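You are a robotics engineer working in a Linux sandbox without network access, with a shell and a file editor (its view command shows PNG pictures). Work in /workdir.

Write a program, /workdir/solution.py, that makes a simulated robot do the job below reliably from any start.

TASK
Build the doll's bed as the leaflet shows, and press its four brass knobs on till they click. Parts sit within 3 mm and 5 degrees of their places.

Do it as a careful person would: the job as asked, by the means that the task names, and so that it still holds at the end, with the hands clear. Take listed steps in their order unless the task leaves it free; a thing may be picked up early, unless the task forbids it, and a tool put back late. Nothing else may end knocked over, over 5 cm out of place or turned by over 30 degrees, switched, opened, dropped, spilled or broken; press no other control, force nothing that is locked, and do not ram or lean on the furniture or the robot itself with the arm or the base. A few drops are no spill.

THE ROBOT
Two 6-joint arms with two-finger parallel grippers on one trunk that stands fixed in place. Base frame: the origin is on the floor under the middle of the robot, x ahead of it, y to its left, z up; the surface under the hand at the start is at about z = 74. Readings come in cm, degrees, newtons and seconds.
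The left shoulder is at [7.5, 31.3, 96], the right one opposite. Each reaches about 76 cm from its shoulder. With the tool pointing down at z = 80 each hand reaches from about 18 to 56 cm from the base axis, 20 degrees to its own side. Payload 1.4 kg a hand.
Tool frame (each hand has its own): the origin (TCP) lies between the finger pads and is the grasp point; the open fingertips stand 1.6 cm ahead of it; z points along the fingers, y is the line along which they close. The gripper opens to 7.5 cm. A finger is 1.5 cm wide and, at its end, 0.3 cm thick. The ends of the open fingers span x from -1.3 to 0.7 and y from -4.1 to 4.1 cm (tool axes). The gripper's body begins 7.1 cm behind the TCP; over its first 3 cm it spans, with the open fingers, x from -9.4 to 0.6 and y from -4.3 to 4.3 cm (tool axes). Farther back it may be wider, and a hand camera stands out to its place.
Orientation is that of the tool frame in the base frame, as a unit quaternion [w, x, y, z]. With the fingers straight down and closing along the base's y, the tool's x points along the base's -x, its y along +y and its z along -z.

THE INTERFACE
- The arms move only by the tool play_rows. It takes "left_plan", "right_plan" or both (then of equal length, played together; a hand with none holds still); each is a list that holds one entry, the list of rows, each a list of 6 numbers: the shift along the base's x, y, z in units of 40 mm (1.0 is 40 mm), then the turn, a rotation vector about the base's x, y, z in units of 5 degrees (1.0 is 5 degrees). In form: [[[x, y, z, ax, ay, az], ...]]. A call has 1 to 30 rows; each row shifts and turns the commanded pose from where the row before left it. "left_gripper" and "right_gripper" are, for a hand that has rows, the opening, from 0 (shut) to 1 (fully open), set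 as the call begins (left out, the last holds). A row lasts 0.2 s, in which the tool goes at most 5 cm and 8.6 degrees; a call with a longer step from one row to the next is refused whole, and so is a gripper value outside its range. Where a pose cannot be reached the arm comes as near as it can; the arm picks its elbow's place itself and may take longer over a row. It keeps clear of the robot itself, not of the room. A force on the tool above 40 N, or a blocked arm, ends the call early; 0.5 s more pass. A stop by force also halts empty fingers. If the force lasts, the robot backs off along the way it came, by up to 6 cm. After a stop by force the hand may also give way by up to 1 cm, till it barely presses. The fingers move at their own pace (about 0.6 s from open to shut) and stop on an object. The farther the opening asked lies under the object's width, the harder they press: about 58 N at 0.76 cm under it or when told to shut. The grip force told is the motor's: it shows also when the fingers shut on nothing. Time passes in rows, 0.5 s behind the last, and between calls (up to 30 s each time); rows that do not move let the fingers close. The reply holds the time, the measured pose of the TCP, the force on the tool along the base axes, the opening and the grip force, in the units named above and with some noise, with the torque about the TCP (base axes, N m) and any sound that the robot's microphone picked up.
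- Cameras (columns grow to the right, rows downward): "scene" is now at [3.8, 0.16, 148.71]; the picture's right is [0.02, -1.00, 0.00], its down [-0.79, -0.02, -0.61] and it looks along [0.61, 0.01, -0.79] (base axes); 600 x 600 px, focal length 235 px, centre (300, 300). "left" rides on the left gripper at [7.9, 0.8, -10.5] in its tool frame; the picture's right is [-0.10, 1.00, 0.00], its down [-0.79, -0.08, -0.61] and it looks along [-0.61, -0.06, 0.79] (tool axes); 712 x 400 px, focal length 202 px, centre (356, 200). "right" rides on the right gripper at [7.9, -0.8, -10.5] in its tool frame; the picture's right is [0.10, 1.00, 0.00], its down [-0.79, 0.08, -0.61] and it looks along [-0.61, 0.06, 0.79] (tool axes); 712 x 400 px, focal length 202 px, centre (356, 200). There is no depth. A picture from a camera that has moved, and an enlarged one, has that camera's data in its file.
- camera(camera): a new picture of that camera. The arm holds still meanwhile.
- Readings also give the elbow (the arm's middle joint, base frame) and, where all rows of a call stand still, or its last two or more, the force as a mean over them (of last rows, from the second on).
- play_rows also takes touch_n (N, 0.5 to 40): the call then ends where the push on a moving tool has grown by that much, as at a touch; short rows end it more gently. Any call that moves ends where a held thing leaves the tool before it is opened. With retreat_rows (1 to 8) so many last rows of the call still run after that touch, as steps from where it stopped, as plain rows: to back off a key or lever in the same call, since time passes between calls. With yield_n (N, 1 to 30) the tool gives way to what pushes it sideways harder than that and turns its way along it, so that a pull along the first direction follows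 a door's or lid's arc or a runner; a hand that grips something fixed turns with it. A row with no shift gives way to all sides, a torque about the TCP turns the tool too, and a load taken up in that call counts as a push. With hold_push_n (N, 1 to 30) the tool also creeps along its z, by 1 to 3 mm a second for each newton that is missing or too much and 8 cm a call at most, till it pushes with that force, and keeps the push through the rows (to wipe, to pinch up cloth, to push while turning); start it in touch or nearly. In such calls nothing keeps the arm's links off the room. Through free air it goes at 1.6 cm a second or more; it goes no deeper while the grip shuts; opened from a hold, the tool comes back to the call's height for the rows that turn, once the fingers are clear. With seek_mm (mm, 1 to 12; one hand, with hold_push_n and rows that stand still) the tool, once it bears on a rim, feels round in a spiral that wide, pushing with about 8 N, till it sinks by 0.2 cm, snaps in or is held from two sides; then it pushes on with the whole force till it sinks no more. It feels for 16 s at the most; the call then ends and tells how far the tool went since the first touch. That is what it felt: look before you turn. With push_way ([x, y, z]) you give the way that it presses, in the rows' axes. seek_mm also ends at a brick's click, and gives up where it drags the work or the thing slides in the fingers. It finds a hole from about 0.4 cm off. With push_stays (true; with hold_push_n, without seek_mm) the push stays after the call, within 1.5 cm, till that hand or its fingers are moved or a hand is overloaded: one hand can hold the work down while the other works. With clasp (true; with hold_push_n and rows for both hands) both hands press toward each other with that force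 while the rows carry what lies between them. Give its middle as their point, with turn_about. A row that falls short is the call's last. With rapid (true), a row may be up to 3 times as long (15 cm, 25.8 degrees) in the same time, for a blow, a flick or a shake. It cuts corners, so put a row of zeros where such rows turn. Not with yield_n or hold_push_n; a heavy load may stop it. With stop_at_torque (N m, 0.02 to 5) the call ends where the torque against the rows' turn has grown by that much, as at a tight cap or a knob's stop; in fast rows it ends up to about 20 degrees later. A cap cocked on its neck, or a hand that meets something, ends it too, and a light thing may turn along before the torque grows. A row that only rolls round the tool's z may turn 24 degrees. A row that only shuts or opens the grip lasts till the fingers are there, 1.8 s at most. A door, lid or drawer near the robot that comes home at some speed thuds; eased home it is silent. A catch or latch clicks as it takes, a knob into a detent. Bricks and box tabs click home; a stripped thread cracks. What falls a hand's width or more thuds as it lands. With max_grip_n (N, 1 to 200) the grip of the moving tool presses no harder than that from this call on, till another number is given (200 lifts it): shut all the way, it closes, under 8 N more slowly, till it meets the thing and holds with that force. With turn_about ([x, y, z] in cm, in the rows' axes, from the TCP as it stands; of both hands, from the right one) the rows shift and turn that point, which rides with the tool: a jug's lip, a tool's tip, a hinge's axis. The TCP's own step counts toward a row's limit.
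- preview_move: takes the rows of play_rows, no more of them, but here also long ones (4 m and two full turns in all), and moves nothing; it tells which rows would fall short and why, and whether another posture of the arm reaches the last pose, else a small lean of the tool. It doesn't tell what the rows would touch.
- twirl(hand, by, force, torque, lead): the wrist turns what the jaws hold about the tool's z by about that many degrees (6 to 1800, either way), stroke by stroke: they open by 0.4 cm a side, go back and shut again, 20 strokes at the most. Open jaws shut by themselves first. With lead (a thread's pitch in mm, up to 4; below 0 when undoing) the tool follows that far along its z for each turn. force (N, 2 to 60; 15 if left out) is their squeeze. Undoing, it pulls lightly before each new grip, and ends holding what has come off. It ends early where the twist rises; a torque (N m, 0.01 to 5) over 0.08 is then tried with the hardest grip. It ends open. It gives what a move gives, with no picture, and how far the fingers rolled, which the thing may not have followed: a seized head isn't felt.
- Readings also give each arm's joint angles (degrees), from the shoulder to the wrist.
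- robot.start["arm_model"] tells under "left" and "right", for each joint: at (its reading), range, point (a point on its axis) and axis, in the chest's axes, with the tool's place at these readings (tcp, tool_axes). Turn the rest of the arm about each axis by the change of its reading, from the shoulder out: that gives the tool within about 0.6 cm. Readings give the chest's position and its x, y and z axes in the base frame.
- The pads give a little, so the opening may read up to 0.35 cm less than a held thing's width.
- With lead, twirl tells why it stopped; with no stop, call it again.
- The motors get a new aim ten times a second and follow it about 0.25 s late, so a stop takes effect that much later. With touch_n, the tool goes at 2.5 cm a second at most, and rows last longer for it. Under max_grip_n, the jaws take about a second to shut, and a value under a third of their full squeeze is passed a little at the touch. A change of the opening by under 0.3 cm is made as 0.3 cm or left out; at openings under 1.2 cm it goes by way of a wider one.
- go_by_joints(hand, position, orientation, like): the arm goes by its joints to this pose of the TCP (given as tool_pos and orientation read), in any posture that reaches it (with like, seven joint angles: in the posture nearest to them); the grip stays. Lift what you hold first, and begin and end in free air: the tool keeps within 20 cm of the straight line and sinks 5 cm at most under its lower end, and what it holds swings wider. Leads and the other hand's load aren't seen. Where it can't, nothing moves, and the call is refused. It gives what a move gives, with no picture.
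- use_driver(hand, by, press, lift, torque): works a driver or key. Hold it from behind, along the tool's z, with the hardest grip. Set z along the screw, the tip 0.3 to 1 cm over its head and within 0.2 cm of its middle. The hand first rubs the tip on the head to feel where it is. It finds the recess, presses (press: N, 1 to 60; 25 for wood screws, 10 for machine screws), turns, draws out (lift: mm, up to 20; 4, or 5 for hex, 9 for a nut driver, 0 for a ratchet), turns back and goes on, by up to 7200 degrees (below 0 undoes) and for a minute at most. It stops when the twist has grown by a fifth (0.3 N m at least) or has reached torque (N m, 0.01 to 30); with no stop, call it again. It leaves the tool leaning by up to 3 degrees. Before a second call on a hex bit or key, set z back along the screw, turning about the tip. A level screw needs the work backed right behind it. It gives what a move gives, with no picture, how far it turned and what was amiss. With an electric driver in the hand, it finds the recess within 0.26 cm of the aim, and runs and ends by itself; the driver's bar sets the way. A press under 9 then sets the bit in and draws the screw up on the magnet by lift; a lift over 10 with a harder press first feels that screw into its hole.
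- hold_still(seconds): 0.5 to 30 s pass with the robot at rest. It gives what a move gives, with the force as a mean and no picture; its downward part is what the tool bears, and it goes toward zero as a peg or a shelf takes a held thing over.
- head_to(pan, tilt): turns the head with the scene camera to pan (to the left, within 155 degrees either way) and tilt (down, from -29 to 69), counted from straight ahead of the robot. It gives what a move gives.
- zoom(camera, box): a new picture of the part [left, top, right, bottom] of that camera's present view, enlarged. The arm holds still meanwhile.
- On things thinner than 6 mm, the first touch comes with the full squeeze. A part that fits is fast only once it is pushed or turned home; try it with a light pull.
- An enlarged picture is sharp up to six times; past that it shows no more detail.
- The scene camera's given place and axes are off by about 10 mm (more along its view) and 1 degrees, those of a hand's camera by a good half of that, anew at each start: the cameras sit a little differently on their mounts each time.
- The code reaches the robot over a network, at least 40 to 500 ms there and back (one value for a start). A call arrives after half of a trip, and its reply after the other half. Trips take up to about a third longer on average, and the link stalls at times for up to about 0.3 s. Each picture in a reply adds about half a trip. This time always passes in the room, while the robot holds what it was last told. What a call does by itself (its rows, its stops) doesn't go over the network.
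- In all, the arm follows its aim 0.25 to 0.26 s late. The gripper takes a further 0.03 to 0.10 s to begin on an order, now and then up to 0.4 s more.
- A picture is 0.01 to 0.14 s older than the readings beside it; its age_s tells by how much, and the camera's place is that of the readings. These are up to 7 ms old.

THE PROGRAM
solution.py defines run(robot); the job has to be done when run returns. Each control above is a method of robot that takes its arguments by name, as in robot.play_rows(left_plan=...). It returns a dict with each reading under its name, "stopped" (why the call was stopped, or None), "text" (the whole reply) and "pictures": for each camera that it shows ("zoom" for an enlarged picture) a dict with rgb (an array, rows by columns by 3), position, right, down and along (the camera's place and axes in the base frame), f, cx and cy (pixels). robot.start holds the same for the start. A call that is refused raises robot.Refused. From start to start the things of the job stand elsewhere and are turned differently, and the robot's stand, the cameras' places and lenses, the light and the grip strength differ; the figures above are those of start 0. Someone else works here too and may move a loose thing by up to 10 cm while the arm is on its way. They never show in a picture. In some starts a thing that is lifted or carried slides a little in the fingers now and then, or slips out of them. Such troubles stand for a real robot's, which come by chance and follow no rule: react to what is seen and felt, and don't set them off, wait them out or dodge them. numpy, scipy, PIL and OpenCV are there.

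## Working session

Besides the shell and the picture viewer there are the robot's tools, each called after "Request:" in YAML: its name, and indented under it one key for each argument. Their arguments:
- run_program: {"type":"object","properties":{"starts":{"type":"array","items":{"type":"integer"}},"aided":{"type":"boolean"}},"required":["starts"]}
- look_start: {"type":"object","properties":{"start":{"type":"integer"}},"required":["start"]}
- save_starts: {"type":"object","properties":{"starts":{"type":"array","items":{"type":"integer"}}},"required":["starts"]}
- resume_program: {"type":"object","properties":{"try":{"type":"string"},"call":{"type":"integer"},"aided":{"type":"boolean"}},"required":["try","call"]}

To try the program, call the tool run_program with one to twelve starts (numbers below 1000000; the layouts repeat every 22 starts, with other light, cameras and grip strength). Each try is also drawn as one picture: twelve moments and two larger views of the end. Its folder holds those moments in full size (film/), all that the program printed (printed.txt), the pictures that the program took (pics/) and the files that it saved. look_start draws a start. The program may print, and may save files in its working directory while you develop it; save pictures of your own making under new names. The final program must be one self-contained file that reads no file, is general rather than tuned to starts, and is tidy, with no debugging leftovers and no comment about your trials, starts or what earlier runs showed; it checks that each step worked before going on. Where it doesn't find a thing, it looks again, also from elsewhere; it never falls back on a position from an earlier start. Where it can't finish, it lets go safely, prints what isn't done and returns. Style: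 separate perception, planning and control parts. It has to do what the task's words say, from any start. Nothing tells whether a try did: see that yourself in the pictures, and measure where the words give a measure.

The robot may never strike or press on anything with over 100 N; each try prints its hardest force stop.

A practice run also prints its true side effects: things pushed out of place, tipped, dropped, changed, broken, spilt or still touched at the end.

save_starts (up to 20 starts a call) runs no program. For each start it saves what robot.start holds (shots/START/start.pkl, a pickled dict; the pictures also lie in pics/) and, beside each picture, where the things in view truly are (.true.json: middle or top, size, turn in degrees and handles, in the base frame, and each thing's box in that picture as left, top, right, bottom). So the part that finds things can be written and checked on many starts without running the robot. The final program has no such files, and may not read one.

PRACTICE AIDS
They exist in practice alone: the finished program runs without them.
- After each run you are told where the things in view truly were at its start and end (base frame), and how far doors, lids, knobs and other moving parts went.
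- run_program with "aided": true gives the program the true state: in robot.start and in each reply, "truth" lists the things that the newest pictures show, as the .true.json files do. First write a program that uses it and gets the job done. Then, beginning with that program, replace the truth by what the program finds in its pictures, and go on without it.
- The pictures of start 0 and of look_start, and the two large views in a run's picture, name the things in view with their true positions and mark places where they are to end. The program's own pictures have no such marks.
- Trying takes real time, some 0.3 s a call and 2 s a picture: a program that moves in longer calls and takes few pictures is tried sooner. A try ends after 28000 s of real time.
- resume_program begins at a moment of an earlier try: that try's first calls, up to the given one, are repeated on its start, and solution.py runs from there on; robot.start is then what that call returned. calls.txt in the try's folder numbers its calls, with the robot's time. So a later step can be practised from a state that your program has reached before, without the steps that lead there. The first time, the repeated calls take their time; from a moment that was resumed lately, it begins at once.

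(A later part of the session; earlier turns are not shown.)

```bash
cd /workdir; cat src/g_plan.py
```

```text
# ======================================================================================
# Planning: reach, clearance, routes and the order of moves
# ======================================================================================

class Carry:
    """One pick and put: the tool's pose at the pick, and the part's pose when let go."""

    def __init__(self, part, arm, grasp, pick, release, cost):
        self.part, self.arm, self.grasp, self.pick, self.release = part, arm, grasp, pick, release
        self.cost, self.settled = cost, None


def cheapest(carries):
    return min((carry for carry in carries if carry), key=lambda carry: carry.cost, default=None)


def gap_between(part, bodies):
    balls = part.solid.balls
    return (box_gaps(part.pose(balls[:, :3]), bodies) - balls[:, 3]).min()


def stacked(poses):
    return np.array([pose.p for pose in poses]), np.array([pose.R for pose in poses])


def chained(a, b):
    """Each pose of one stack chained with each of another."""
    return (a[0][..., None, :] + np.einsum("...ij,nj->...ni", a[1], b[0]), a[1][..., None, :, :] @ b[1])


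class Planner:
    LIFT, LOW_LIFT, FALL = 5.0, 2.8, 0.2
    PLAY = 0.55
    LOW_MARGIN, HIGH_MARGIN = np.array([4, 4, 15, 4, 4, 4]), np.array([4, 4, 9, 4, 4, 4])
    TRANSIT_GAP = 2.2
    BEAM = screen((-6, 6, -10, 10, 0, 70))  # along the scene camera's line of sight
    HAND_ROOM = screen((-10, 12, -5, 5, -20, 2))

    def __init__(self, world):
        self.world = world
        behind = BOARD_HALF[0] + 2
        keep_out = screen((behind, 70, -25, 25, -1, 8), (behind + 2, 70, -25, 25, -1, 27),
                          (behind + 2, 70, -80, 80, -1, 4), (-60, 70, -100, -70, -1, 100))
        self.fixtures = [Frame(Pose(), world.board, keep_out),
                         Frame(Pose(), None, screen(*(np.transpose(b).ravel() for b in TRUNK_BOXES)))]
        self.slots, self.reserved, self.random = [], [], np.random.default_rng(0)
        self.caution = 1.0  # the share of the joints' margins that plans keep

    def obstacles(self, *without):
        return [thing for thing in self.world.things if thing not in without] + self.fixtures

    @contextlib.contextmanager
    def only(self, parts):
        """Plans as if there were no other parts than these."""
        everything, self.world.parts = self.world.parts, parts
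        yield
        self.world.parts = everything

    def last_slot(self, kind):
        return [slot for slot in self.slots if slot.kind == kind][-1]

    def ghosts(self, slots):
        """The parts that the bed still lacks, as bodies in their places."""
        return [Frame(slot.pose, None, SOLIDS[slot.kind]) for slot in slots if slot.part is None]

    def _gaps(self, centres, radii, obstacles, floor):
        """Least distance of each set of balls from the obstacles and from what they stand on."""
        flat = centres.reshape(-1, 3)
        low, high = flat.min(0), flat.max(0)
        near = [body for body in obstacles if norm(np.clip(middle := body.pose(body.solid.centre), low, high) - middle)
                < body.solid.radius + 10]
        gaps = box_gaps(centres, near)
        if floor:
            table = centres[..., 2] - self.world.board.pose.p[2] + BOARD_THICK
            gaps = np.minimum(gaps, np.minimum(table, box_gaps(centres, [self.world.board])) + 0.15)
        return (gaps - radii).min(-1)

    def clearance(self, arm, q, opening, obstacles, load=None, floor=True):
        """Least gap of the arm at these readings; its bulkier parts count as larger than they are."""
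        places, axes = arm.calibration.chain(q)
        hand = gripper_balls(opening)
        hand[:, 3] += 0.5 * (hand[:, 2] < -4.5)
        if load is not None:
            hand = np.vstack([hand, np.c_[load.local(load.solid.balls[:, :3]), load.solid.balls[:, 3]]])
        sets = [(places[-1], axes[-1], hand)] + [(places[k], axes[k], balls + (0, 0, 0, 1))
                                                 for k, balls in LINK_BALLS.items()]
        centres = np.concatenate([p[..., None, :] + balls[:, :3] @ np.swapaxes(R, -1, -2) for p, R, balls in sets], -2)
        return self._gaps(centres, np.concatenate([balls[:, 3] for *_, balls in sets]), obstacles, floor)

    def _strain(self, arm, q):
        room = np.minimum(q - arm.linkage.low - self.caution * self.LOW_MARGIN,
                          arm.linkage.high - self.caution * self.HIGH_MARGIN - q)
        room = np.nan_to_num(room, nan=-1).min(-1)
        return np.where(room > 0, ramp(room, 14, 0), np.inf)

    def rate(self, arm, p, R, opening, width, rise, obstacles=None):
        """Cost of coming down by `rise` to each tool pose and closing there; without obstacles, an estimate."""
        cost = np.full(p.shape[:-1], np.inf)
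        corners = box(-0.5, 0.6, -opening / 2, opening / 2, TIP_Z, TIP_Z)[::2]
        corners = np.vstack([corners, box(-9.8, 0.6, -4.9, 4.9, -5.4, -5.4)[::2], (12, 0, -10.5)])
        lowest = p[..., 2] + (R[..., 2, :] @ corners.T).min(-1)
        pick = (lowest > floor_at(self.world.board, p[..., 0], p[..., 1]) - 0.9 * (obstacles is not None)) & (R[..., 2, 2] < 0.3)
        p, R = p[pick], R[pick]
        qs = [arm.calibration.solve(p + EZ * rise * share, R) for share in (0, 1)]
        own = np.maximum(*(self._strain(arm, q) for q in qs))
        own += ramp(np.linalg.norm(p - arm.linkage.base, axis=1), 40, 70) + np.nan_to_num(ramp(qs[0][:, 2], 50, 37))
        within = np.isfinite(own)
        if obstacles is not None and within.any():
            low, high = (q[within] for q in qs)
            gap = self.clearance(arm, np.array([low, (2 * low + high) / 3, high]), opening, obstacles).min(0)
            gap = np.minimum(gap, self.clearance(arm, low, width, []))
            own[within] += np.where(gap > 0.2, 2 * ramp(gap, 0.55, 0.2), np.inf)
        cost[pick] = own
        return cost

    def options(self, arm, kind, grasps, poses, rise, obstacles=None, picking=False):
        """For each pose of a part and each grasp: the least cost, and the symmetry that gives it."""
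        turns, extra = zip(*symmetries(kind))
        p, R = chained(chained(stacked(poses), stacked(turns)),
                       stacked([grasp.approach if picking else grasp.local for grasp in grasps]))
        jaws = [((grasp.span if picking else grasp.width) + 2 * self.PLAY, grasp.width) for grasp in grasps]
        cost = np.zeros(p.shape[:-1])
        for jaw in set(jaws):
            same = np.all(np.equal(jaws, jaw), 1)
            cost[..., same] = self.rate(arm, p[:, :, same], R[:, :, same], *jaw, rise, obstacles)
        cost += np.array(extra)[:, None]
        return cost.min(1), cost.argmin(1)

    def picks(self, part, arm, grasps, obstacles, rise=LIFT):
        """The grasps that can take a part as it lies, each with its cost and tool pose, best first."""
        if not grasps:
            return []
        cost, turn = self.options(arm, part.kind, grasps, [part.pose], rise, obstacles, picking=True)
        turns = symmetries(part.kind)
        return sorted(((c + grasp.cost, grasp, part.pose @ turns[k][0] @ grasp.approach)
                       for c, k, grasp in zip(cost[0], turn[0], grasps) if np.isfinite(c)), key=first)

    def _carry(self, part, arm, picks, pose, rise, obstacles):
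        if not picks:
            return None
        put, turn = self.options(arm, part.kind, [grasp for _, grasp, _ in picks], [pose], rise, obstacles)
        k = np.argmin(total := put[0] + [cost for cost, _, _ in picks])
        release = pose @ symmetries(part.kind)[turn[0, k]][0]
        return Carry(part, arm, *picks[k][1:], release, total[k]) if np.isfinite(total[k]) else None

    @staticmethod
    def _grasps(part, rough):
        return (rough_grasps if rough else grasps_of)(part.kind, nearest_roll(part.kind, part.pose))

    def direct(self, part, slot, rough=False, ghosts=(), exact=True):
        """The cheapest way of taking a part to its slot in one grip, or None."""
        if rough and part.kind == "knob":
            return None
        grasps = self._grasps(part, rough)
        at_pick, at_put = (self.obstacles(*w) + list(ghosts) if exact else None for w in ((), (part,)))
        return cheapest(self._carry(part, arm, self.picks(part, arm, grasps, at_pick), slot.pose,
                                    HOVER[part.kind], at_put) for arm in self.world.arms)

    def handle(self, part, ghosts=()):
        """The best grasp on a part of the bed, to press it or to shift it; or None."""
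        grasps = pressing_grasps() if part.kind == "knob" else grasps_of(part.kind)
        return cheapest(Carry(part, arm, grasp, tool, part.pose, cost) for arm in self.world.arms for cost, grasp, tool
                        in self.picks(part, arm, grasps, self.obstacles() + list(ghosts), self.LOW_LIFT)[:1])

    def straddle(self, rail, slot):
        """The best stand for the fingers about a rail that has to be shunted to its seat; or None."""
        pose, obstacles = slot.upright(rail.pose), self.obstacles(rail)
        for grasps in shunting_grasps(slot.hitch(rail.pose)):
            tools, width, carries = [pose @ grasp.local for grasp in grasps], grasps[0].width, []
            for arm in self.world.arms:
                costs = self.rate(arm, *stacked(tools), width + 3.3, width, self.LOW_LIFT, obstacles)
                carries += [Carry(rail, arm, grasp, tool, rail.pose, cost + grasp.cost)
                            for grasp, tool, cost in zip(grasps, tools, costs) if np.isfinite(cost)]
            if carries:
                return cheapest(carries)
        return None

    def room_before(self, kind):
        """What the bed takes up on the felt by the time that parts of a kind have their turn."""
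        if family(kind) == "end" or kind == "rail" and self.slots[1].part is None:
            return self.ghosts(self.slots[:{"tall end": 0, "short end": 1, "rail": 2}[kind]])
        middle = self.slots[0].pose.toward(self.slots[1].pose, 0.5)
        return [Frame(middle, None, screen((-9.6, 9.6, -16.1, 16.1, 0, 7.5)))] + self.ghosts(self.slots[:2])

    def _spots(self, part, obstacles, count=300):
        """Free places on the felt, each as the pose of letting go, the pose after, and a cost."""
        random, board, solid = self.random, self.world.board.pose, part.solid
        roll = nearest_roll(part.kind, part.pose)
        if part.kind == "knob":
            rolls, count = ([(90, 90), (117, 90), (132, 90)], count) if roll > 90 else ([(90, 90)], count // 2)
        elif part.family == "end" or roll == 0:
            rolls = [(0, 0)]
        else:
            rolls = [(roll - 53 * np.sign(roll), roll - 90 * np.sign(roll)), (roll, roll)]
        tries = count * (60 if part.kind == "rail" else 15)
        shares = random.random((tries, 2)) ** (1.6, 1)
        middles = board(np.c_[2 - BOARD_HALF + shares * (2 * BOARD_HALF - (9, 4)), np.zeros(tries)])
        yaws = random.uniform(0, 360, tries)
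        lying = resting(part.kind, rot(EX, rolls[0][1]), 0, 0, 0)
        spread = lying(solid.balls[:, :3]) @ np.swapaxes(spin(2, yaws), 1, 2)
        borne = middles[:, None] + spread * (0.7 if part.kind in BARS else 1)
        inside = np.all(np.abs(board.inv(borne)[..., :2]) < BOARD_HALF - 2, (1, 2))
        gaps = np.zeros(tries)
        gaps[inside] = np.min([box_gaps((middles[:, None] + spread)[inside] + EZ * rise, obstacles) - solid.balls[:, 3]
                               for rise in (0, self.LIFT)], (0, 2))
        spots = []
        for angles in rolls:
            topples = angles[0] != angles[1]
            for k in np.flatnonzero(gaps > 1.8 + 1.2 * topples)[:count // len(rolls)]:
                release, after = (resting(part.kind, rot(EZ, yaws[k]) @ rot(EX, roll), *middles[k]) for roll in angles)
                spots.append((release.shifted(EZ * self.FALL * (1 + topples)), after, 1.5 * ramp(gaps[k], 6, 1.8)))
        return spots

    def park(self, part, slot, rough=False, for_long=False):
        """A carry to a free place from which the part goes best to its slot, or None."""
        arms, kind = self.world.arms, part.kind
        picks = [self.picks(part, arm, self._grasps(part, rough), self.obstacles()) for arm in arms]
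        bed = self.room_before(kind) + self.reserved if for_long else []
        spots = self._spots(part, self.obstacles(part) + bed) if any(picks) and part.family != "panel" else []
        if not spots:
            return None
        release, settled, crowding = zip(*spots)
        earlier = self.ghosts(self.slots[:self.slots.index(slot)])
        fixed = self.obstacles(*self.world.loose(), self.world.holder) + earlier
        seated = Part(kind, slot.pose)
        puts = [self.picks(seated, arm, grasps_of(kind), fixed, HOVER[kind]) for arm in arms]

        def legs(ends, poses):
            cost = np.full((len(arms), len(poses)), np.inf)
            for k, (arm, own) in enumerate(zip(arms, ends)):
                if own:
                    before, grasps, _ = zip(*own[:14])
                    cost[k] = (self.options(arm, kind, grasps, poses, self.LIFT)[0] + before).min(1)
            return cost

        there, onward = legs(picks, release), legs(puts, settled)
        away = np.array([[norm((pose.p - arm.linkage.base)[:2]) for pose in settled] for arm in arms])
        detour = (12 + away.max(0) / 20 + 10 * ramp(away.min(0), 44, 62)
                  + [abs(nearest_roll(kind, pose)) / 15 * (kind != "knob") for pose in settled])
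        hopeful, safe = (there.min(0) + ahead + crowding for ahead in (np.minimum(onward.min(0), detour), detour))
        best = None
        for k in dict.fromkeys([*np.argsort(hopeful)[:40], *np.argsort(safe)[:20]]):
            if hopeful[k] >= (best.cost - 0.7 if best else np.inf):
                continue
            a, b = there[:, k].argmin(), onward[:, k].argmin()
            carry = self._carry(part, arms[a], picks[a][:30], release[k], self.LIFT, self.obstacles(part))
            after = Part(kind, settled[k])
            if carry and not (for_long and self.in_the_way(after)):
                again = self.picks(after, arms[b], [grasp for _, grasp, _ in puts[b]],
                                   self.obstacles(part) + earlier + [after])
                ahead = {grasp: cost - grasp.cost for cost, grasp, _ in puts[b]}
                carry.settled = settled[k]
                carry.cost += min([detour[k]] + [cost + ahead[grasp] for cost, grasp, _ in again]) + crowding[k]
                best = cheapest((best, carry))
        return best

    def put_aside(self, part, arm, origin, taken_at):
        """A carry that takes a held part to a free place on the felt, or back to where it lay.

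        Where its grip allows neither, the tool goes back to where it took the part.
        """
        grasp, obstacles = Grasp(part.local.inv, arm.opening, 0), self.obstacles(part)
        aloft = 50 * (origin.p[2] > self.world.BOARD_LEVEL + 2.5 or part.family == "panel")
        spots = [((taken_at @ part.local).shifted(EZ * 2 * self.FALL), origin, 99),
                 (origin.shifted(EZ * self.FALL), origin, 1.5 + aloft)]
        spots += self._spots(part, obstacles + self.room_before(part.kind))
        cost, turn = self.options(arm, part.kind, [grasp], [spot[0] for spot in spots], self.LIFT, obstacles)
        k = np.argmin(cost[:, 0] + [spot[2] for spot in spots])
        carry = Carry(part, arm, grasp, None, spots[k][0] @ symmetries(part.kind)[turn[k, 0]][0], cost[k, 0])
        carry.settled = spots[k][1]
        return carry

    def next_carry(self, parts, slot, for_long=False):
        """The best next move toward filling a slot with one of these parts, or None."""
        best = None
        for parking, rough, extra in ((False, False, 0), (True, False, 2), (False, True, 2), (True, True, 5)):
            if best and best.cost < extra + 3 or for_long and not parking:
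                continue
            carry = cheapest(self.park(part, slot, rough, for_long) if parking else self.direct(part, slot, rough)
                             for part in parts)
            if carry:
                carry.cost += 2 * parking
            best = cheapest((best, carry))
        return best

    def buries(self, carry, part):
        """Whether a carry to the bed would by itself put a loose part out of the hands' reach."""
        built = [other for other in self.world.parts if other.slot] + [Part(carry.part.kind, carry.release)]
        with self.only(built + [part]):
            return self.next_carry([part], self.last_slot(part.kind), for_long=True) is None

    def hindrances(self, parts, slot, for_long=False):
        """The movable parts that keep the hands from these; the room that the hands would take is reserved."""
        newest = [other.part for other in self.slots if other.part][-1:]
        others = [part for part in self.world.loose() + [part for part in newest if part.family == "end"]
                  if part not in parts and part.family != "panel"]
        with self.only([part for part in self.world.parts if part not in others]):
            carry = self.next_carry(parts, slot, for_long)
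        if carry is None:
            return []
        tools = [carry.pick] if for_long else [carry.pick, carry.release @ carry.grasp.local]
        self.reserved = [Frame(tool, None, self.HAND_ROOM) for tool in tools]
        q, opening = carry.arm.calibration.solve(*stacked(tools)), carry.grasp.span + 2 * self.PLAY
        return [part for part in others if self.clearance(carry.arm, q, opening, [part], floor=False).min() < 0.5]

    def in_the_way(self, part):
        """Whether a loose part lies in the bed's room, or couldn't be taken later, or might roll off the table."""
        if part.kind == "knob" and self.world.board.pose.inv(part.pose.p)[0] < 1 - BOARD_HALF[0]:
            return True
        room = self.room_before(part.kind)
        gap = gap_between(part, room)
        if part.family in ("panel", "holder") or gap > 12:
            return False
        if gap < (4 if part.family == "end" else 1.2):
            return True
        turn = self.slots.index(self.last_slot(part.kind)) - (part.kind == "rail" and self.slots[1].part is None)
        before = [Frame(slot.actual, None, SOLIDS[slot.kind]) for slot in self.slots[:turn]]
        fixed = self.obstacles(*self.world.parts)
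        now, then = (min([9] + [pick[0] for arm in self.world.arms for pick in
                                self.picks(part, arm, self._grasps(part, False), fixed + bed)[:1]])
                     for bed in ([], before))
        return then > now + 3 or then == 9

    def choose_site(self):
        """Lays the bed along the board's near edge, where it takes the fewest moves and leaves some reach to spare."""
        edge = self.world.board.pose @ Pose(EX * (10.4 - BOARD_HALF[0]))
        sites = [bed_slots(edge @ Pose(EY * y)) for y in np.arange(-27.5, 28, 1.5)]

        @functools.cache
        def cost(measure, k):
            self.slots = sites[k]
            return measure()

        ranked = sorted((cost(self._site_cost, k), k) for k in range(1, len(sites) - 1)
                        if max(abs(slot.pose.p[1]) for slot in sites[k][:2]) < 40)
        best = (np.inf, ranked[0][1])
        for moves, k in ranked:
            if moves < best[0] and moves + cost(self._reach_cost, k) < best[0]:
                reach = [cost(self._reach_cost, near) for near in (k, k - 1, k + 1)]
                best = min(best, (moves + 0.7 * reach[0] + 0.3 * max(reach), k))
        self.slots = sites[best[1]]
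        self.world.bed.local = self.slots[0].pose.toward(self.slots[1].pose, 0.5)

    def _site_cost(self):
        cost = 0.0
        for thing in self.world.things:
            weight = {"rail": 8, "end": 0, "panel": 100, "holder": 100}.get(thing.family, 4)
            if weight:
                gap = gap_between(thing, self.room_before(thing.kind))
                cost += weight * ramp(gap, 3.0 if weight == 100 else 6.0, 1.2)
            if thing.family in ("end", "rail", "slat"):
                carry = self.direct(thing, self.last_slot(thing.kind), exact=False)
                cost += min(carry.cost if carry else np.inf, 6)
        return cost

    def _reach_cost(self):
        """The cost of the steps that leave no choice: the far rail, the panels and the far knobs."""
        ends, rail = self.ghosts(self.slots[:2]), Part("rail", self.slots[2].pose)
        costs = [min([60] + [pick[0] for arm in self.world.arms for pick in
                             self.picks(rail, arm, grasps_of("rail"), ends + self.fixtures, HOVER["rail"])[:1]])]
        panels = self.world.loose("tall panel") + self.world.loose("short panel")
        for k, panel in enumerate(panels):
            with self.only(panels[k:]):
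                carry = self.direct(panel, self.last_slot(panel.kind), ghosts=ends)
            costs.append(carry.cost if carry else 60)
        for slot in self.slots[11:13]:
            with self.only([]):
                carry = self.handle(Part("knob", slot.pose), ends)
            costs.append(2.2 * carry.cost if carry else 60)
        return sum(costs)

    def vantage(self, arm, pose, opening, load=None):
        """Joint angles at or near a tool pose, with room for the errors that only a look takes away."""
        offsets = np.mgrid[-3:3.1:1.5, -3:3.1:1.5, 0:4.1:2].reshape(3, -1).T
        offsets = offsets[np.argsort(np.linalg.norm(offsets, axis=1))]
        q = arm.calibration.solve(pose.p + offsets * np.array([1, 0.5])[:, None, None], pose.R + 0 * offsets[..., None])
        within = np.all(arm.linkage.room(q) > 2, 0)
        if not within.any():
            return q[0, 0]
        gaps, midway = self.clearance(arm, q[:, within], opening, self.obstacles(load), load)
        merit = np.minimum(gaps, self.TRANSIT_GAP + 0.3) - 0.15 * np.linalg.norm(offsets[within], axis=1)
        merit -= 1.5 * ramp(q[0, within, 2], 40, 24)
        return q[0, within][np.argmax(merit - 5 * (midway < min(gaps[0], 1.0) - 0.1))]

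    def _other_arm(self, arm):
        return [body for other in self.world.arms if other is not arm for body in other.bodies]

    def lookout(self, arm, slot):
        """Joint angles from which the idle arm's camera sees a joint from the side, or None."""
        focus = joint_points(slot.kind, slot.gate) + EZ * 0.3
        middle, side = focus.mean(0), np.sign(arm.linkage.base[1])
        bearing, height, away, roll, askance = (values.ravel() for values in np.meshgrid(
            side * np.arange(45, 151, 15), (15, 25, 35, 47), (30, 38, 48, 60), (-45, 0, 45), (-32, 0, 32)))
        R = spin(2, bearing + 180) @ spin(1, 90 + height) @ spin(2, roll)
        ways, R = -R[..., 2], R @ spin(0, askance) @ rot(EY, 18)
        eyes = middle + ways * away[:, None]
        q = arm.calibration.solve(eyes - R @ arm.camera.local.p, R)
        sight = unit(self.world.scene.pose.p - middle)
        merit = np.linalg.norm(cross(ways, sight), axis=1) * np.minimum(1, 42 / away) - 0.15 * self._strain(arm, q)
        merit -= 0.05 * (askance != 0)
        if slot.kind in PANELS:  # seen squarely, a plate doesn't show how it is turned
            merit -= 0.36 * ramp(np.abs(ways @ slot.pose.R[:, 1]), 0.7, 1)
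        q, eyes, merit = (values[np.isfinite(merit)] for values in (q, eyes, merit))
        if not len(q):
            return None
        working = self._other_arm(arm)
        screens = working + [part for part in self.world.parts
                             if part.slot and part.slot not in slot.supports]
        points, eyes = np.tile(focus, (len(q), 1)), np.repeat(eyes, len(focus), 0)
        hidden = np.any([body.solid.hides(body.pose.inv(points), body.pose.inv(eyes), 0.4) for body in screens], 0)
        merit -= 0.6 * hidden.reshape(len(q), -1).mean(1) + 0.0008 * np.abs(q - arm.q).max(1)
        lowered = [Frame(body.pose.shifted(-EZ * HOVER[slot.kind]), None, body.solid) for body in working]
        beam = Frame(Pose(middle, swing(EZ, sight)), None, self.BEAM)
        rooms = [self.clearance(arm, q, arm.opening, bodies, floor=False)
                 for bodies in (self.obstacles(), working + lowered, [beam])]
        merit -= 0.2 * ramp(rooms[1], 9, 5) + 0.3 * ramp(rooms[2], 3, -2)
        clear = (rooms[0] > 3) & (rooms[1] > 5) & (rooms[2] > -2)
        return q[clear][np.argmax(merit[clear])] if clear.any() else None

    def passable(self, arm, path, load):
        """Whether the arm gets along joint waypoints without running into anything, however narrowly."""
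        qs = np.vstack([np.linspace(a, b, 30) for a, b in zip([arm.q] + path, path)])
        return self.clearance(arm, qs, arm.opening, self.obstacles(load) + self._other_arm(arm), load).min() > -0.3

    def route(self, arm, goal, opening, load=None):
        """Joint waypoints from where the arm is to a goal, clear of everything; or None."""
        overhung = [body for body in self.fixtures[:1] if load is not None and gap_between(load, [body]) < 0.5]
        obstacles = [body for body in self.obstacles(load) if body not in overhung] + self._other_arm(arm)
        start = arm.q
        ends = self.clearance(arm, np.array([start, goal]), opening, obstacles, load)
        tools = [arm.calibration.pose(q) for q in (start, goal)]

        def raised(q, tool):
            upward = [arm.calibration.solve(tool.p + EZ * rise, tool.R) for rise in (4, 9, 15, 22)]
            upward = [[node] for node in upward if arm.linkage.room(node) > 3]
            tipped = [nodes + [(nodes or [q])[0] - (0, angle, 0, 0, 0, 0)]
                      for nodes in [[]] + upward[:2] for angle in (12, 24, 36)]
            outward = [[q + (angle * np.sign(arm.linkage.base[1]), 0, 0, 0, 0, 0)] for angle in (15, 30)]
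            return [[q] + nodes for nodes in [[]] + upward + tipped + outward]

        def shortfall(a, b):
            key = a.tobytes() + b.tobytes()
            if key not in checked:
                qs = np.linspace(a, b, int(np.abs(b - a).max() / 2) + 2)
                places = arm.calibration.chain(qs)[0][-1]
                needed = np.min([gap - 0.15 + 0.25 * np.maximum(np.linalg.norm(places - tool.p, axis=1) - 4, 0)
                                 for gap, tool in zip(ends, tools)], 0)
                checked[key] = np.max(np.minimum(needed, self.TRANSIT_GAP)
                                      - self.clearance(arm, qs, opening, obstacles, load))
            return checked[key]

        checked, paths = {}, []
        for a, b in itertools.product(raised(start, tools[0]), raised(goal, tools[1])):
            paths += [a + b[::-1], a + [rest_joints(arm)] + b[::-1]]
        paths.sort(key=lambda path: np.sum(np.linalg.norm(np.diff(path, axis=0) * (1, 1, 1, .6, .5, .3), axis=1) + 5))
        for allowed in (0.0, 0.7):
            for path in paths:
                legs = sorted(zip(path, path[1:]), key=lambda leg: np.abs(leg[1] - leg[0]).max())
                if all(shortfall(a, b) <= allowed for a, b in legs):
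                    return path[1:]
        return wander(start, goal, lambda a, b: arm.linkage.room(b) > 0.5 and shortfall(a, b) <= 0.3)


def wander(start, goal, passable):
    """Waypoints from a start to a goal, found by growing a tree of free legs from each; or None."""
    random, trees = np.random.default_rng(0), ([[start]], [[goal]])
    for count in range(500):
        own, other = trees[count % 2], trees[1 - count % 2]
        aim = random.normal(start + random.random() * (goal - start), 25)
        branch = min(own, key=lambda path: norm(path[-1] - aim))
        node = branch[-1] + unit(aim - branch[-1]) * random.uniform(5, 25)
        if passable(branch[-1], node):
            own.append(branch + [node])
            facing = min(other, key=lambda path: norm(path[-1] - node))
            if passable(node, facing[-1]):
                path, route = (own[-1] + facing[::-1])[::-1 if count % 2 else 1], []
                while len(path) > 1:
                    path = path[max([1] + [k for k in range(2, len(path)) if passable(path[0], path[k])]):]
                    route.append(path[0])
                return route
    return None


def rest_joints(arm):
    """Drawn back and up, so that the scene camera sees the whole board."""
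    return np.array([5 * np.sign(arm.linkage.base[1]), -35, 85, 75, 0, 0.0])
```

```bash
cd /workdir; cat src/h_drive.py src/j_job.py
```

```text
# ======================================================================================
# Control: driving the soft joints
# ======================================================================================

class Setback(Exception):
    """A step didn't work; the job goes on from what it then finds."""


class Link:
    """The connection to the robot; keeps the newest readings and counts the knobs heard to snap on."""

    def __init__(self, robot):
        self.robot, self.readings, self.clicks = robot, dict(robot.start), 0

    def call(self, name, **arguments):
        try:
            reply = getattr(self.robot, name)(**arguments)
        except self.robot.Refused as refusal:
            raise Setback(f"{name} was refused: {refusal}") from refusal
        self.readings = {**self.readings, **reply}
        heard = " ".join(line for line in reply["text"].splitlines() if line.startswith("heard"))
        self.clicks += heard.count("snap") + heard.count("click") - heard.count("pop")
        return reply

    def picture(self, camera, box=None):
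        if box is None:
            return self.call("camera", camera=camera)["pictures"][camera]
        return self.call("zoom", camera=camera, box=[int(v) for v in box])["pictures"]["zoom"]


def eased(rows):
    """Shares of a way, one for each row, that begin and end slowly."""
    return (1 - np.cos(np.linspace(0, np.pi, max(1, int(np.ceil(rows))) + 1)[1:])) / 2


class Drive:
    """Moves one arm along joint paths.

    A joint moves only when its aim leads it by more than its friction, so the aim runs ahead by
    that much and is put back on the joint at the end, which keeps it from creeping on. Friction
    grows with the load and is uneven, so the leads are corrected by what each move falls short:
    a little for good, and more for as long as the joint stays near that angle.
    """

    FRICTION = np.array([0.6, 0.58, 0.7, 1.6, 1.26, 0.98])
    FRICTION_BY_LOAD = np.array([0, 0.96, 0.45, 0, 0, 0])
    DROOP = np.array([0, -0.35, -0.25, -0.1, 0, 0])
    SCATTER = np.array([0.1, 0.16, 0.36, 0.24, 0.13, 0.11])
    STIFFNESS = np.array([80, 80, 80, 10, 10, 10])  # N m per radian
    ROW_SHIFT, ROW_TURN = 4.6, 8.0
    OVER_FRICTION = 1.15

    def __init__(self, link, side):
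        self.link, self.side = link, side
        self.linkage = Linkage(link.readings["arm_model"][side], link.readings["chest position"])
        self.aim, self.adrift, self.plays = self.q, True, 0
        self.lasting, self.passing, self.learnt_at = np.zeros((2, 6)), np.zeros((2, 6)), self.q

    def reading(self, name):
        return self.link.readings[f"{self.side}_{name}"]

    def _kept(self, q):
        return np.exp(-np.abs(q - self.learnt_at) / 1.5)

    def leads(self, q):
        """By how much the aims have to lead at these angles: forward, and backward."""
        friction = self.FRICTION + self.FRICTION_BY_LOAD * np.abs(np.r_[0, self.linkage.levers(q), 0])
        return self.DROOP + [friction, -friction] + self.lasting + self._kept(q) * self.passing

    def idle(self, q):
        """The aims that leave the joints at rest at these angles."""
        return q + self.DROOP + self.lasting.mean(0)

    @property
    def q(self):
        """Joint angles, sharpened by the finer reading of the tool's pose."""
        q = self.linkage.from_reading(self.reading("joint angles"))
        w, x, y, z = self.reading("orientation")
        read = Pose(self.reading("tool_pos"), Rotation.from_quat([x, y, z, w]).as_matrix())
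        noise = np.r_[np.full(3, 0.012), np.full(3, 0.0009), np.full(6, 0.04)]
        rows = np.vstack([self.linkage.jacobian(q), np.eye(6)]) / noise[:, None]
        miss = np.r_[self.linkage.pose(q).twist_to(read), np.zeros(6)] / noise
        return q + np.linalg.lstsq(rows, miss, rcond=None)[0]

    def anchor(self, q):
        """Sets the aim outright; returns False if the robot refuses that and it stays as it was."""
        pose = self.linkage.pose(q)
        x, y, z, w = Rotation.from_matrix(pose.R).as_quat().tolist()
        self.plays = 0
        try:
            self.link.call("go_by_joints", hand=self.side, position=pose.p.tolist(), orientation=[w, x, y, z],
                           like=[float(angle) for angle in self.reading("joint angles")])
        except Setback:
            return False
        self.aim, self.adrift = np.array(q, float), False
        return True

    def refresh(self):
        """Rids the aim of the small errors that rows add up to."""
        if self.plays > 15:
            self.anchor(self.idle(self.q))

    def _rows_needed(self, a, b):
        shift, turn = self.linkage.pose(a).gap_to(self.linkage.pose(b))
        return max(shift / self.ROW_SHIFT, turn / self.ROW_TURN, np.abs(b - a).max() / 12)

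    def play(self, aims, opening=None, **options):
        """Plays joint aims as rows; returns why the arm stopped short, or None."""
        chain = [self.aim]
        for aim in np.clip(aims, self.linkage.low + 0.3, self.linkage.high - 0.3):
            count = max(1, int(np.ceil(self._rows_needed(chain[-1], aim))))
            chain.extend(np.linspace(chain[-1], aim, count + 1)[1:])
        poses = [self.linkage.pose(aim) for aim in chain]
        twists = np.array([a.twist_to(b) for a, b in zip(poses, poses[1:])])
        rows = np.c_[twists[:, :3] / 4, np.degrees(twists[:, 3:]) / 5]
        if opening is not None:
            options[f"{self.side}_gripper"] = float(np.clip(opening / FULL_OPENING, 0, 1))
        for begin in range(0, len(rows), 30):
            part = rows[begin:begin + 30]
            reply = self.link.call("play_rows", **{f"{self.side}_plan": [part.tolist()]}, **options)
            self.aim, self.plays = chain[begin + len(part)], self.plays + 1
            if reply["stopped"] or "out of reach" in reply["text"]:
                self.aim, self.adrift = self.q, True
                return reply["stopped"] or "a pose was out of reach"
        return None

    def grip(self, opening):
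        return self.play([self.aim], opening)

    def follow(self, path, opening=None, adapt=True):
        """Goes through joint angles, one set for each row."""
        start = turning = self.q
        aims, ways = [], np.zeros(6)
        for q in path:
            moving = np.abs(q - turning) > 0.03
            ways, turning = np.where(moving, np.sign(q - turning), ways), np.where(moving, q, turning)
            aims.append(np.select([ways > 0, ways < 0], list(q + self.leads(q)), self.idle(q)))
        stopped = self.play(aims + aims[-1:] + [self.idle(path[-1])], opening)
        if adapt and not stopped:
            self._adapt(ways, path[-1], np.abs(self.q - start) < 0.08)
        return stopped

    def _adapt(self, ways, goal, stuck):
        short, used = np.clip(goal - self.q, -0.6, 0.6), np.array([ways > 0, ways < 0])
        gain = np.where(stuck, 0.95 * used, 0.6 * used + 0.2 * used[::-1])
        self.passing = np.clip(self._kept(goal) * self.passing + gain * short, -0.9, 0.9)
        self.lasting = np.clip(self.lasting + 0.06 * used * ~stuck * short, -0.5, 0.5)
        self.learnt_at = goal

    def travel(self, waypoints, opening=None):
        """Goes straight, by the joints, from waypoint to waypoint."""
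        if self.adrift:
            self.anchor(self.q - (0, 3, 0, 0, 0, 0))
        legs = zip([self.q] + waypoints, waypoints)
        path = [a + share * (b - a) for a, b in legs for share in eased(self._rows_needed(a, b) / 0.62)]
        stopped = self.follow(path, opening)
        if not stopped:
            self.refresh()
        return stopped

    def bearing(self, q, force, torque):
        """The aims with which the tool, held at these angles, exerts a force and a torque."""
        torques = np.degrees(np.r_[force / 100, torque] @ self.linkage.jacobian(q))
        return self.idle(q) + np.degrees(torques / self.STIFFNESS)

    def _push(self, aims, newtons, **options):
        """Plays the aims of a push; returns whether the robot has given it up."""
        stopped = self.play(aims, **options)
        if self.reading("contact_force")[2] < newtons - 13:  # under the load the robot has dropped the aim
            self.aim, stopped = self.q, True
        return bool(stopped)

    def _ease_off(self):
        if not self.anchor(self.idle(self.q)):
            self.play([self.idle(self.q)])

    def bear_down(self, forces, surges, rocking):
        """Pushes down with one force after another till a click is heard, then eases off.

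        A push that is a little askew jams, so meanwhile the tool rocks with a torque that goes round.
        The arm keeps up the greatest forces only for a moment, so those come last, as single surges.
        """
        q, clicks = self.q, self.link.clicks
        torques = [rot(EZ, 60 * k) @ rocking + 0.4 * (-1) ** k * EZ for k in range(6)] + [np.zeros(3)]
        stopped = self.play([self.bearing(q, -forces[0] * EZ, torques[-1])])
        for newtons in forces:
            if stopped or self.link.clicks > clicks:
                break
            aims = [self.bearing(q, -self.OVER_FRICTION * newtons * EZ, torque) for torque in torques]
            stopped = self._push(np.repeat(aims, 2, 0), newtons, hold_push_n=newtons, push_way=[0, 0, -1])
        for newtons in surges:
            if self.link.clicks > clicks:
                break
            self._ease_off()
            self._push([self.bearing(q, -newtons * EZ, torques[-1])], newtons)
        self._ease_off()


# ======================================================================================
# The job
# ======================================================================================

class Job:
    SETBACKS, TRIES, PRESSES = 7, 24, 7
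    SKEW = 0.22
    CLOSER_SKEW = {"short panel": 0.1, None: 0.15}  # while the short end can still be lifted, and at the end

    def __init__(self, robot):
        link = Link(robot)
        self.world = World(link, [Drive(link, side) for side in ("left", "right")])
        self.planner = Planner(self.world)
        self.hands = {arm: Hand(self.world, self.planner, arm) for arm in self.world.arms}
        self.clearings, self.presses, self.squarings = (collections.Counter() for _ in range(3))
        self.clicked, self.resited = set(), False

    @property
    def stage(self):
        return sum(slot.part is not None for slot in self.planner.slots)

    def rest(self, but=None):
        for arm, hand in self.hands.items():
            if arm is not but:
                hand.rest()

    def hand(self, arm):
        """One arm's hand, with the other arm out of its way."""
        self.rest(but=arm)
        return self.hands[arm]

    def prepare(self):
        """Finds the board and the parts, and how the arms and their cameras truly stand."""
        world = self.world
        for arm in world.arms:
            arm.drive.anchor(arm.q - (0, 8, 0, 0, 0, 0))
            arm.drive.travel([rest_joints(arm)], FULL_OPENING)
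        if not world.first_survey():
            raise Setback("the board isn't in sight")
        for arm in world.arms:
            side = np.sign(arm.linkage.base[1])
            for k, (x, y, z, yaw) in enumerate(((40, side * 10, 102, -side * 30),
                                                (42, np.clip(world.board.pose.p[1], -8, 8) + side * 28, 97, 0))):
                self.hand(arm).travel(arm.calibration.solve(np.array([x, y, z]), leaning(10, yaw)))
                picture = world.link.picture(arm.side)
                if k == 0:
                    arm.fit_camera([world.start_pictures[arm.side], picture])
                view = View(picture, arm.camera)
                world.fit([view])
                world.find_missing(view)
        self.planner.choose_site()

    def search(self, kind):
        """Looks for a missing part with each hand from above."""
        world = self.world
        for arm, y, x in itertools.product(world.arms, (30, 8, 52), (40, 28)):
            q = arm.calibration.solve(np.array([x, y * np.sign(arm.linkage.base[1]), 103]), leaning(5))
            if world.missing(kind) and arm.linkage.room(q) > 3 and self.planner.route(arm, q, arm.opening):
                self.hand(arm).travel(q)
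                world.find_missing(world.look(arm), every_way=True)

    def watch(self, slot, hand):
        """Has the other hand's camera watch the joint that one hand works at."""
        for arm, other in self.hands.items():
            if other is not hand and other.face(slot):
                self.world.look(arm)

    def put_down(self, hand):
        """Puts what a hand holds on the felt."""
        if hand.load is not None:
            hand.set_down(self.planner.put_aside(hand.load, hand.arm, hand.origin, hand.taken_at))

    def put_away(self, hand):
        """Empties a hand; a panel, which couldn't be taken off the felt again, goes back in its holder."""
        part = hand.load
        if part is not None and part.family == "panel" and self.world.holder:
            slot = HolderSlot(part.kind, self.world.holder, hand.origin)
            hand.bring(slot.pose, slot.hover)
            self.watch(slot, hand)
            if not hand.seat(slot):
                raise Setback(f"the {part.kind} doesn't go back in its holder")
        self.put_down(hand)

    def take_stock(self):
        """After a setback: empties the hands, draws them back and checks where everything is."""
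        for arm, hand in self.hands.items():
            if hand.load is not None:
                self.put_away(self.hand(arm))
        self.rest()
        self.world.survey()
        ends, rails = self.planner.slots[:2], self.planner.slots[2:4]
        if not any(slot.part or self.riders(slot) for slot in rails):
            for slot, leeway in zip(ends, ((3.0, 6), (1.0, 4))):
                if slot.part and np.any(np.greater(slot.gap_to(slot.part.pose), leeway)):
                    slot.vacate()

    def check(self, part, slot, arm):
        """Looks whether a part that was let go sits in its slot; if it seems not to, again from the side."""
        expected = part.pose
        if not (self.world.confirm(part, slot, arm) or slot.guides(part.pose)):
            seen = part.pose
            self.hands[arm].face(slot)
            part.place(expected)
            if not (self.world.confirm(part, slot, arm) or slot.guides(part.pose)):
                part.place(seen)
                raise Setback(f"the {slot.name} isn't in its place")

    def move(self, carry, slot):
        """Takes a part to a free place, or to its slot while the other hand's camera watches.

        Returns False if the move has to be planned anew.
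        """
        hand = self.hand(carry.arm)
        if not hand.take(carry):
            return False
        if carry.settled is not None:
            hand.set_down(carry)
            return True
        hand.bring(carry.release, slot.hover)
        if slot.kind != "tall end":
            self.watch(slot, hand)
        if any(support.part is None for support in slot.supports):
            raise Setback(f"what bears the {slot.name} has moved")
        if not any(hand.seat(slot) for _ in range(3)):
            raise Setback(f"the {slot.name} doesn't go in")
        self.check(carry.part, slot, carry.arm)
        return True

    def make_room(self, parts):
        """Moves one of these parts out of the bed's way; returns whether it tried to."""
        for part in parts:
            slot = self.planner.last_slot(part.kind)
            carry = self.clearings[part] < 6 and self.planner.next_carry([part], slot, for_long=True)
            if carry:
                if part.slot:
                    part.slot.vacate()
                self.clearings[part] += 1
                self.clearings[part] += 2 * self.move(carry, slot)
                return True
        return False

    def unblock(self, parts, slot, for_long=False):
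        """Moves away a part that keeps the hands from these; returns whether it tried to."""
        try:
            return self.make_room(self.planner.hindrances(parts, slot, for_long))
        finally:
            self.planner.reserved = []

    def fill(self, slot):
        """Makes one move toward filling a slot; until the frame stands, parts in its way go first."""
        planner, loose = self.planner, self.world.loose
        blocking = sorted(filter(planner.in_the_way, loose() if slot in planner.slots[:4] else []),
                          key=self.world.off_felt)
        urgent = [part for part in blocking if part.kind == slot.kind]
        carry = planner.next_carry(urgent, slot) or planner.next_carry(loose(slot.kind), slot)
        blocking = [part for part in blocking if not (carry and part is carry.part)]
        if self.make_room(blocking):
            return
        if blocking and self.stage == 0 and not self.resited:
            self.resited = True
            planner.choose_site()
            return
        for part in blocking if carry and carry.settled is None else []:
            if planner.buries(carry, part) and self.unblock([part], planner.last_slot(part.kind), for_long=True):
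                return
        if carry is not None:
            self.move(carry, slot)
        elif not self.unblock(loose(slot.kind), slot):
            for part in loose(slot.kind):
                if part.corners()[:, 2].min() < self.world.BOARD_LEVEL + 1:
                    self.world.forget(part)
            self.search(slot.kind)
            raise Setback(f"no {slot.kind} was within reach")

    def riders(self, slot):
        return [part for part in self.world.loose(slot.kind) if slot.guides(part.pose)]

    def shunt(self, slot):
        """Works the rail that lies in the ends' notches toward its seat."""
        carry = self.planner.straddle(self.riders(slot)[0], slot)
        if carry is None:
            raise Setback(f"the {slot.name} can't be reached")
        self.hand(carry.arm).shunt(carry, slot)
        self.check(carry.part, slot, carry.arm)

    def square(self, slot):
        """Brings the short end back in line with the tall one."""
        panel = [other for other in self.planner.slots if other.kind == "short panel" and other.part]
        held = (panel + [slot])[0]
        carry = self.planner.handle(held.part)
        self.squarings[self.stage] += 1
        if carry is None:
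            raise Setback(f"the {held.name} can't be reached")
        try:
            self.hand(carry.arm).square(carry, slot)
        finally:
            if held.part is not None and held.part.parent is None:
                self.check(carry.part, held, carry.arm)

    def press(self, slot):
        knob, clicks = slot.part, self.world.link.clicks
        carry = self.planner.handle(knob)
        if carry is None:
            raise Setback(f"the {slot.name} can't be reached from above")
        try:
            self.hand(carry.arm).press(carry, self.presses[knob])
        finally:
            if self.world.link.clicks > clicks:
                self.clicked.add(knob)
        self.presses[knob] += 1
        self.world.study(carry.arm, knob.corners())

    def unclicked(self):
        """The slots whose knob stands on its peg, but hasn't been heard to snap on."""
        return [slot for slot in self.planner.slots
                if slot.kind == "knob" and slot.part and slot.part not in self.clicked]

    def next_step(self):
        """The first thing that the bed still needs, as a method and a slot; or None."""
        slots = self.planner.slots
        empty = [slot for slot in slots if slot.part is None]
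        for slot in self.unclicked():
            if self.presses[slot.part] < self.PRESSES:
                return self.press, slot
        if empty and self.riders(empty[0]):
            return self.shunt, empty[0]
        closer = self.CLOSER_SKEW.get(empty[0].kind if empty else None, self.SKEW)
        if slots[0].part and slots[1].part and abs(skew(slots[1])) > (
                closer if self.squarings[self.stage] < 2 else self.SKEW):
            return self.square, slots[1]
        return (self.fill, empty[0]) if empty else None

    def build(self):
        """Builds the bed in the leaflet's order, till it is done or a step has failed too often."""
        self.prepare()
        setbacks, tries, unsure = collections.Counter(), collections.Counter(), False
        while unsure or self.next_step():
            stage = self.stage
            tries[stage] += 1
            if setbacks[stage] > self.SETBACKS or tries[stage] > self.TRIES:
                return
            self.planner.caution = 1.0 if setbacks[stage] < 3 else 0.5
            try:
                if unsure:
                    self.take_stock()
                else:
                    step, slot = self.next_step()
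                    step(slot)
                unsure = False
            except (Setback, ValueError) as setback:
                print(f"Setback: {setback}.")
                setbacks[stage] += 1
                unsure = True

    def undone(self):
        """What the bed still lacks, in words."""
        slots = self.planner.slots
        if not slots:
            return ["nothing is built"]
        lacks = [f"the {slot.name} isn't in" for slot in slots if slot.part is None]
        lacks += [f"the {slot.name} hasn't clicked" for slot in self.unclicked()]
        askew = slots[0].part and slots[1].part and abs(skew(slots[1])) > 0.3
        return lacks + ["the bed is askew"] * bool(askew)

    def withdraw(self):
        """Leaves the hands empty and clear of the bed, as far as that can be done."""
        for step, hand in itertools.product((self.put_away, self.put_down, Hand.rest), self.hands.values()):
            try:
                step(hand)
            except Exception as trouble:  # the next step may still work
                print(f"Setback: {trouble}.")


def run(robot):
    job = Job(robot)
    try:
        job.build()
    except Exception as trouble:  # whatever it was, the hands still have to let go
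        print(f"Stopped: {trouble}.")
    job.withdraw()
    lacks = job.undone()
    print("Not done: " + "; ".join(lacks) + "." if lacks else "The bed is built and all four knobs have clicked.")
```

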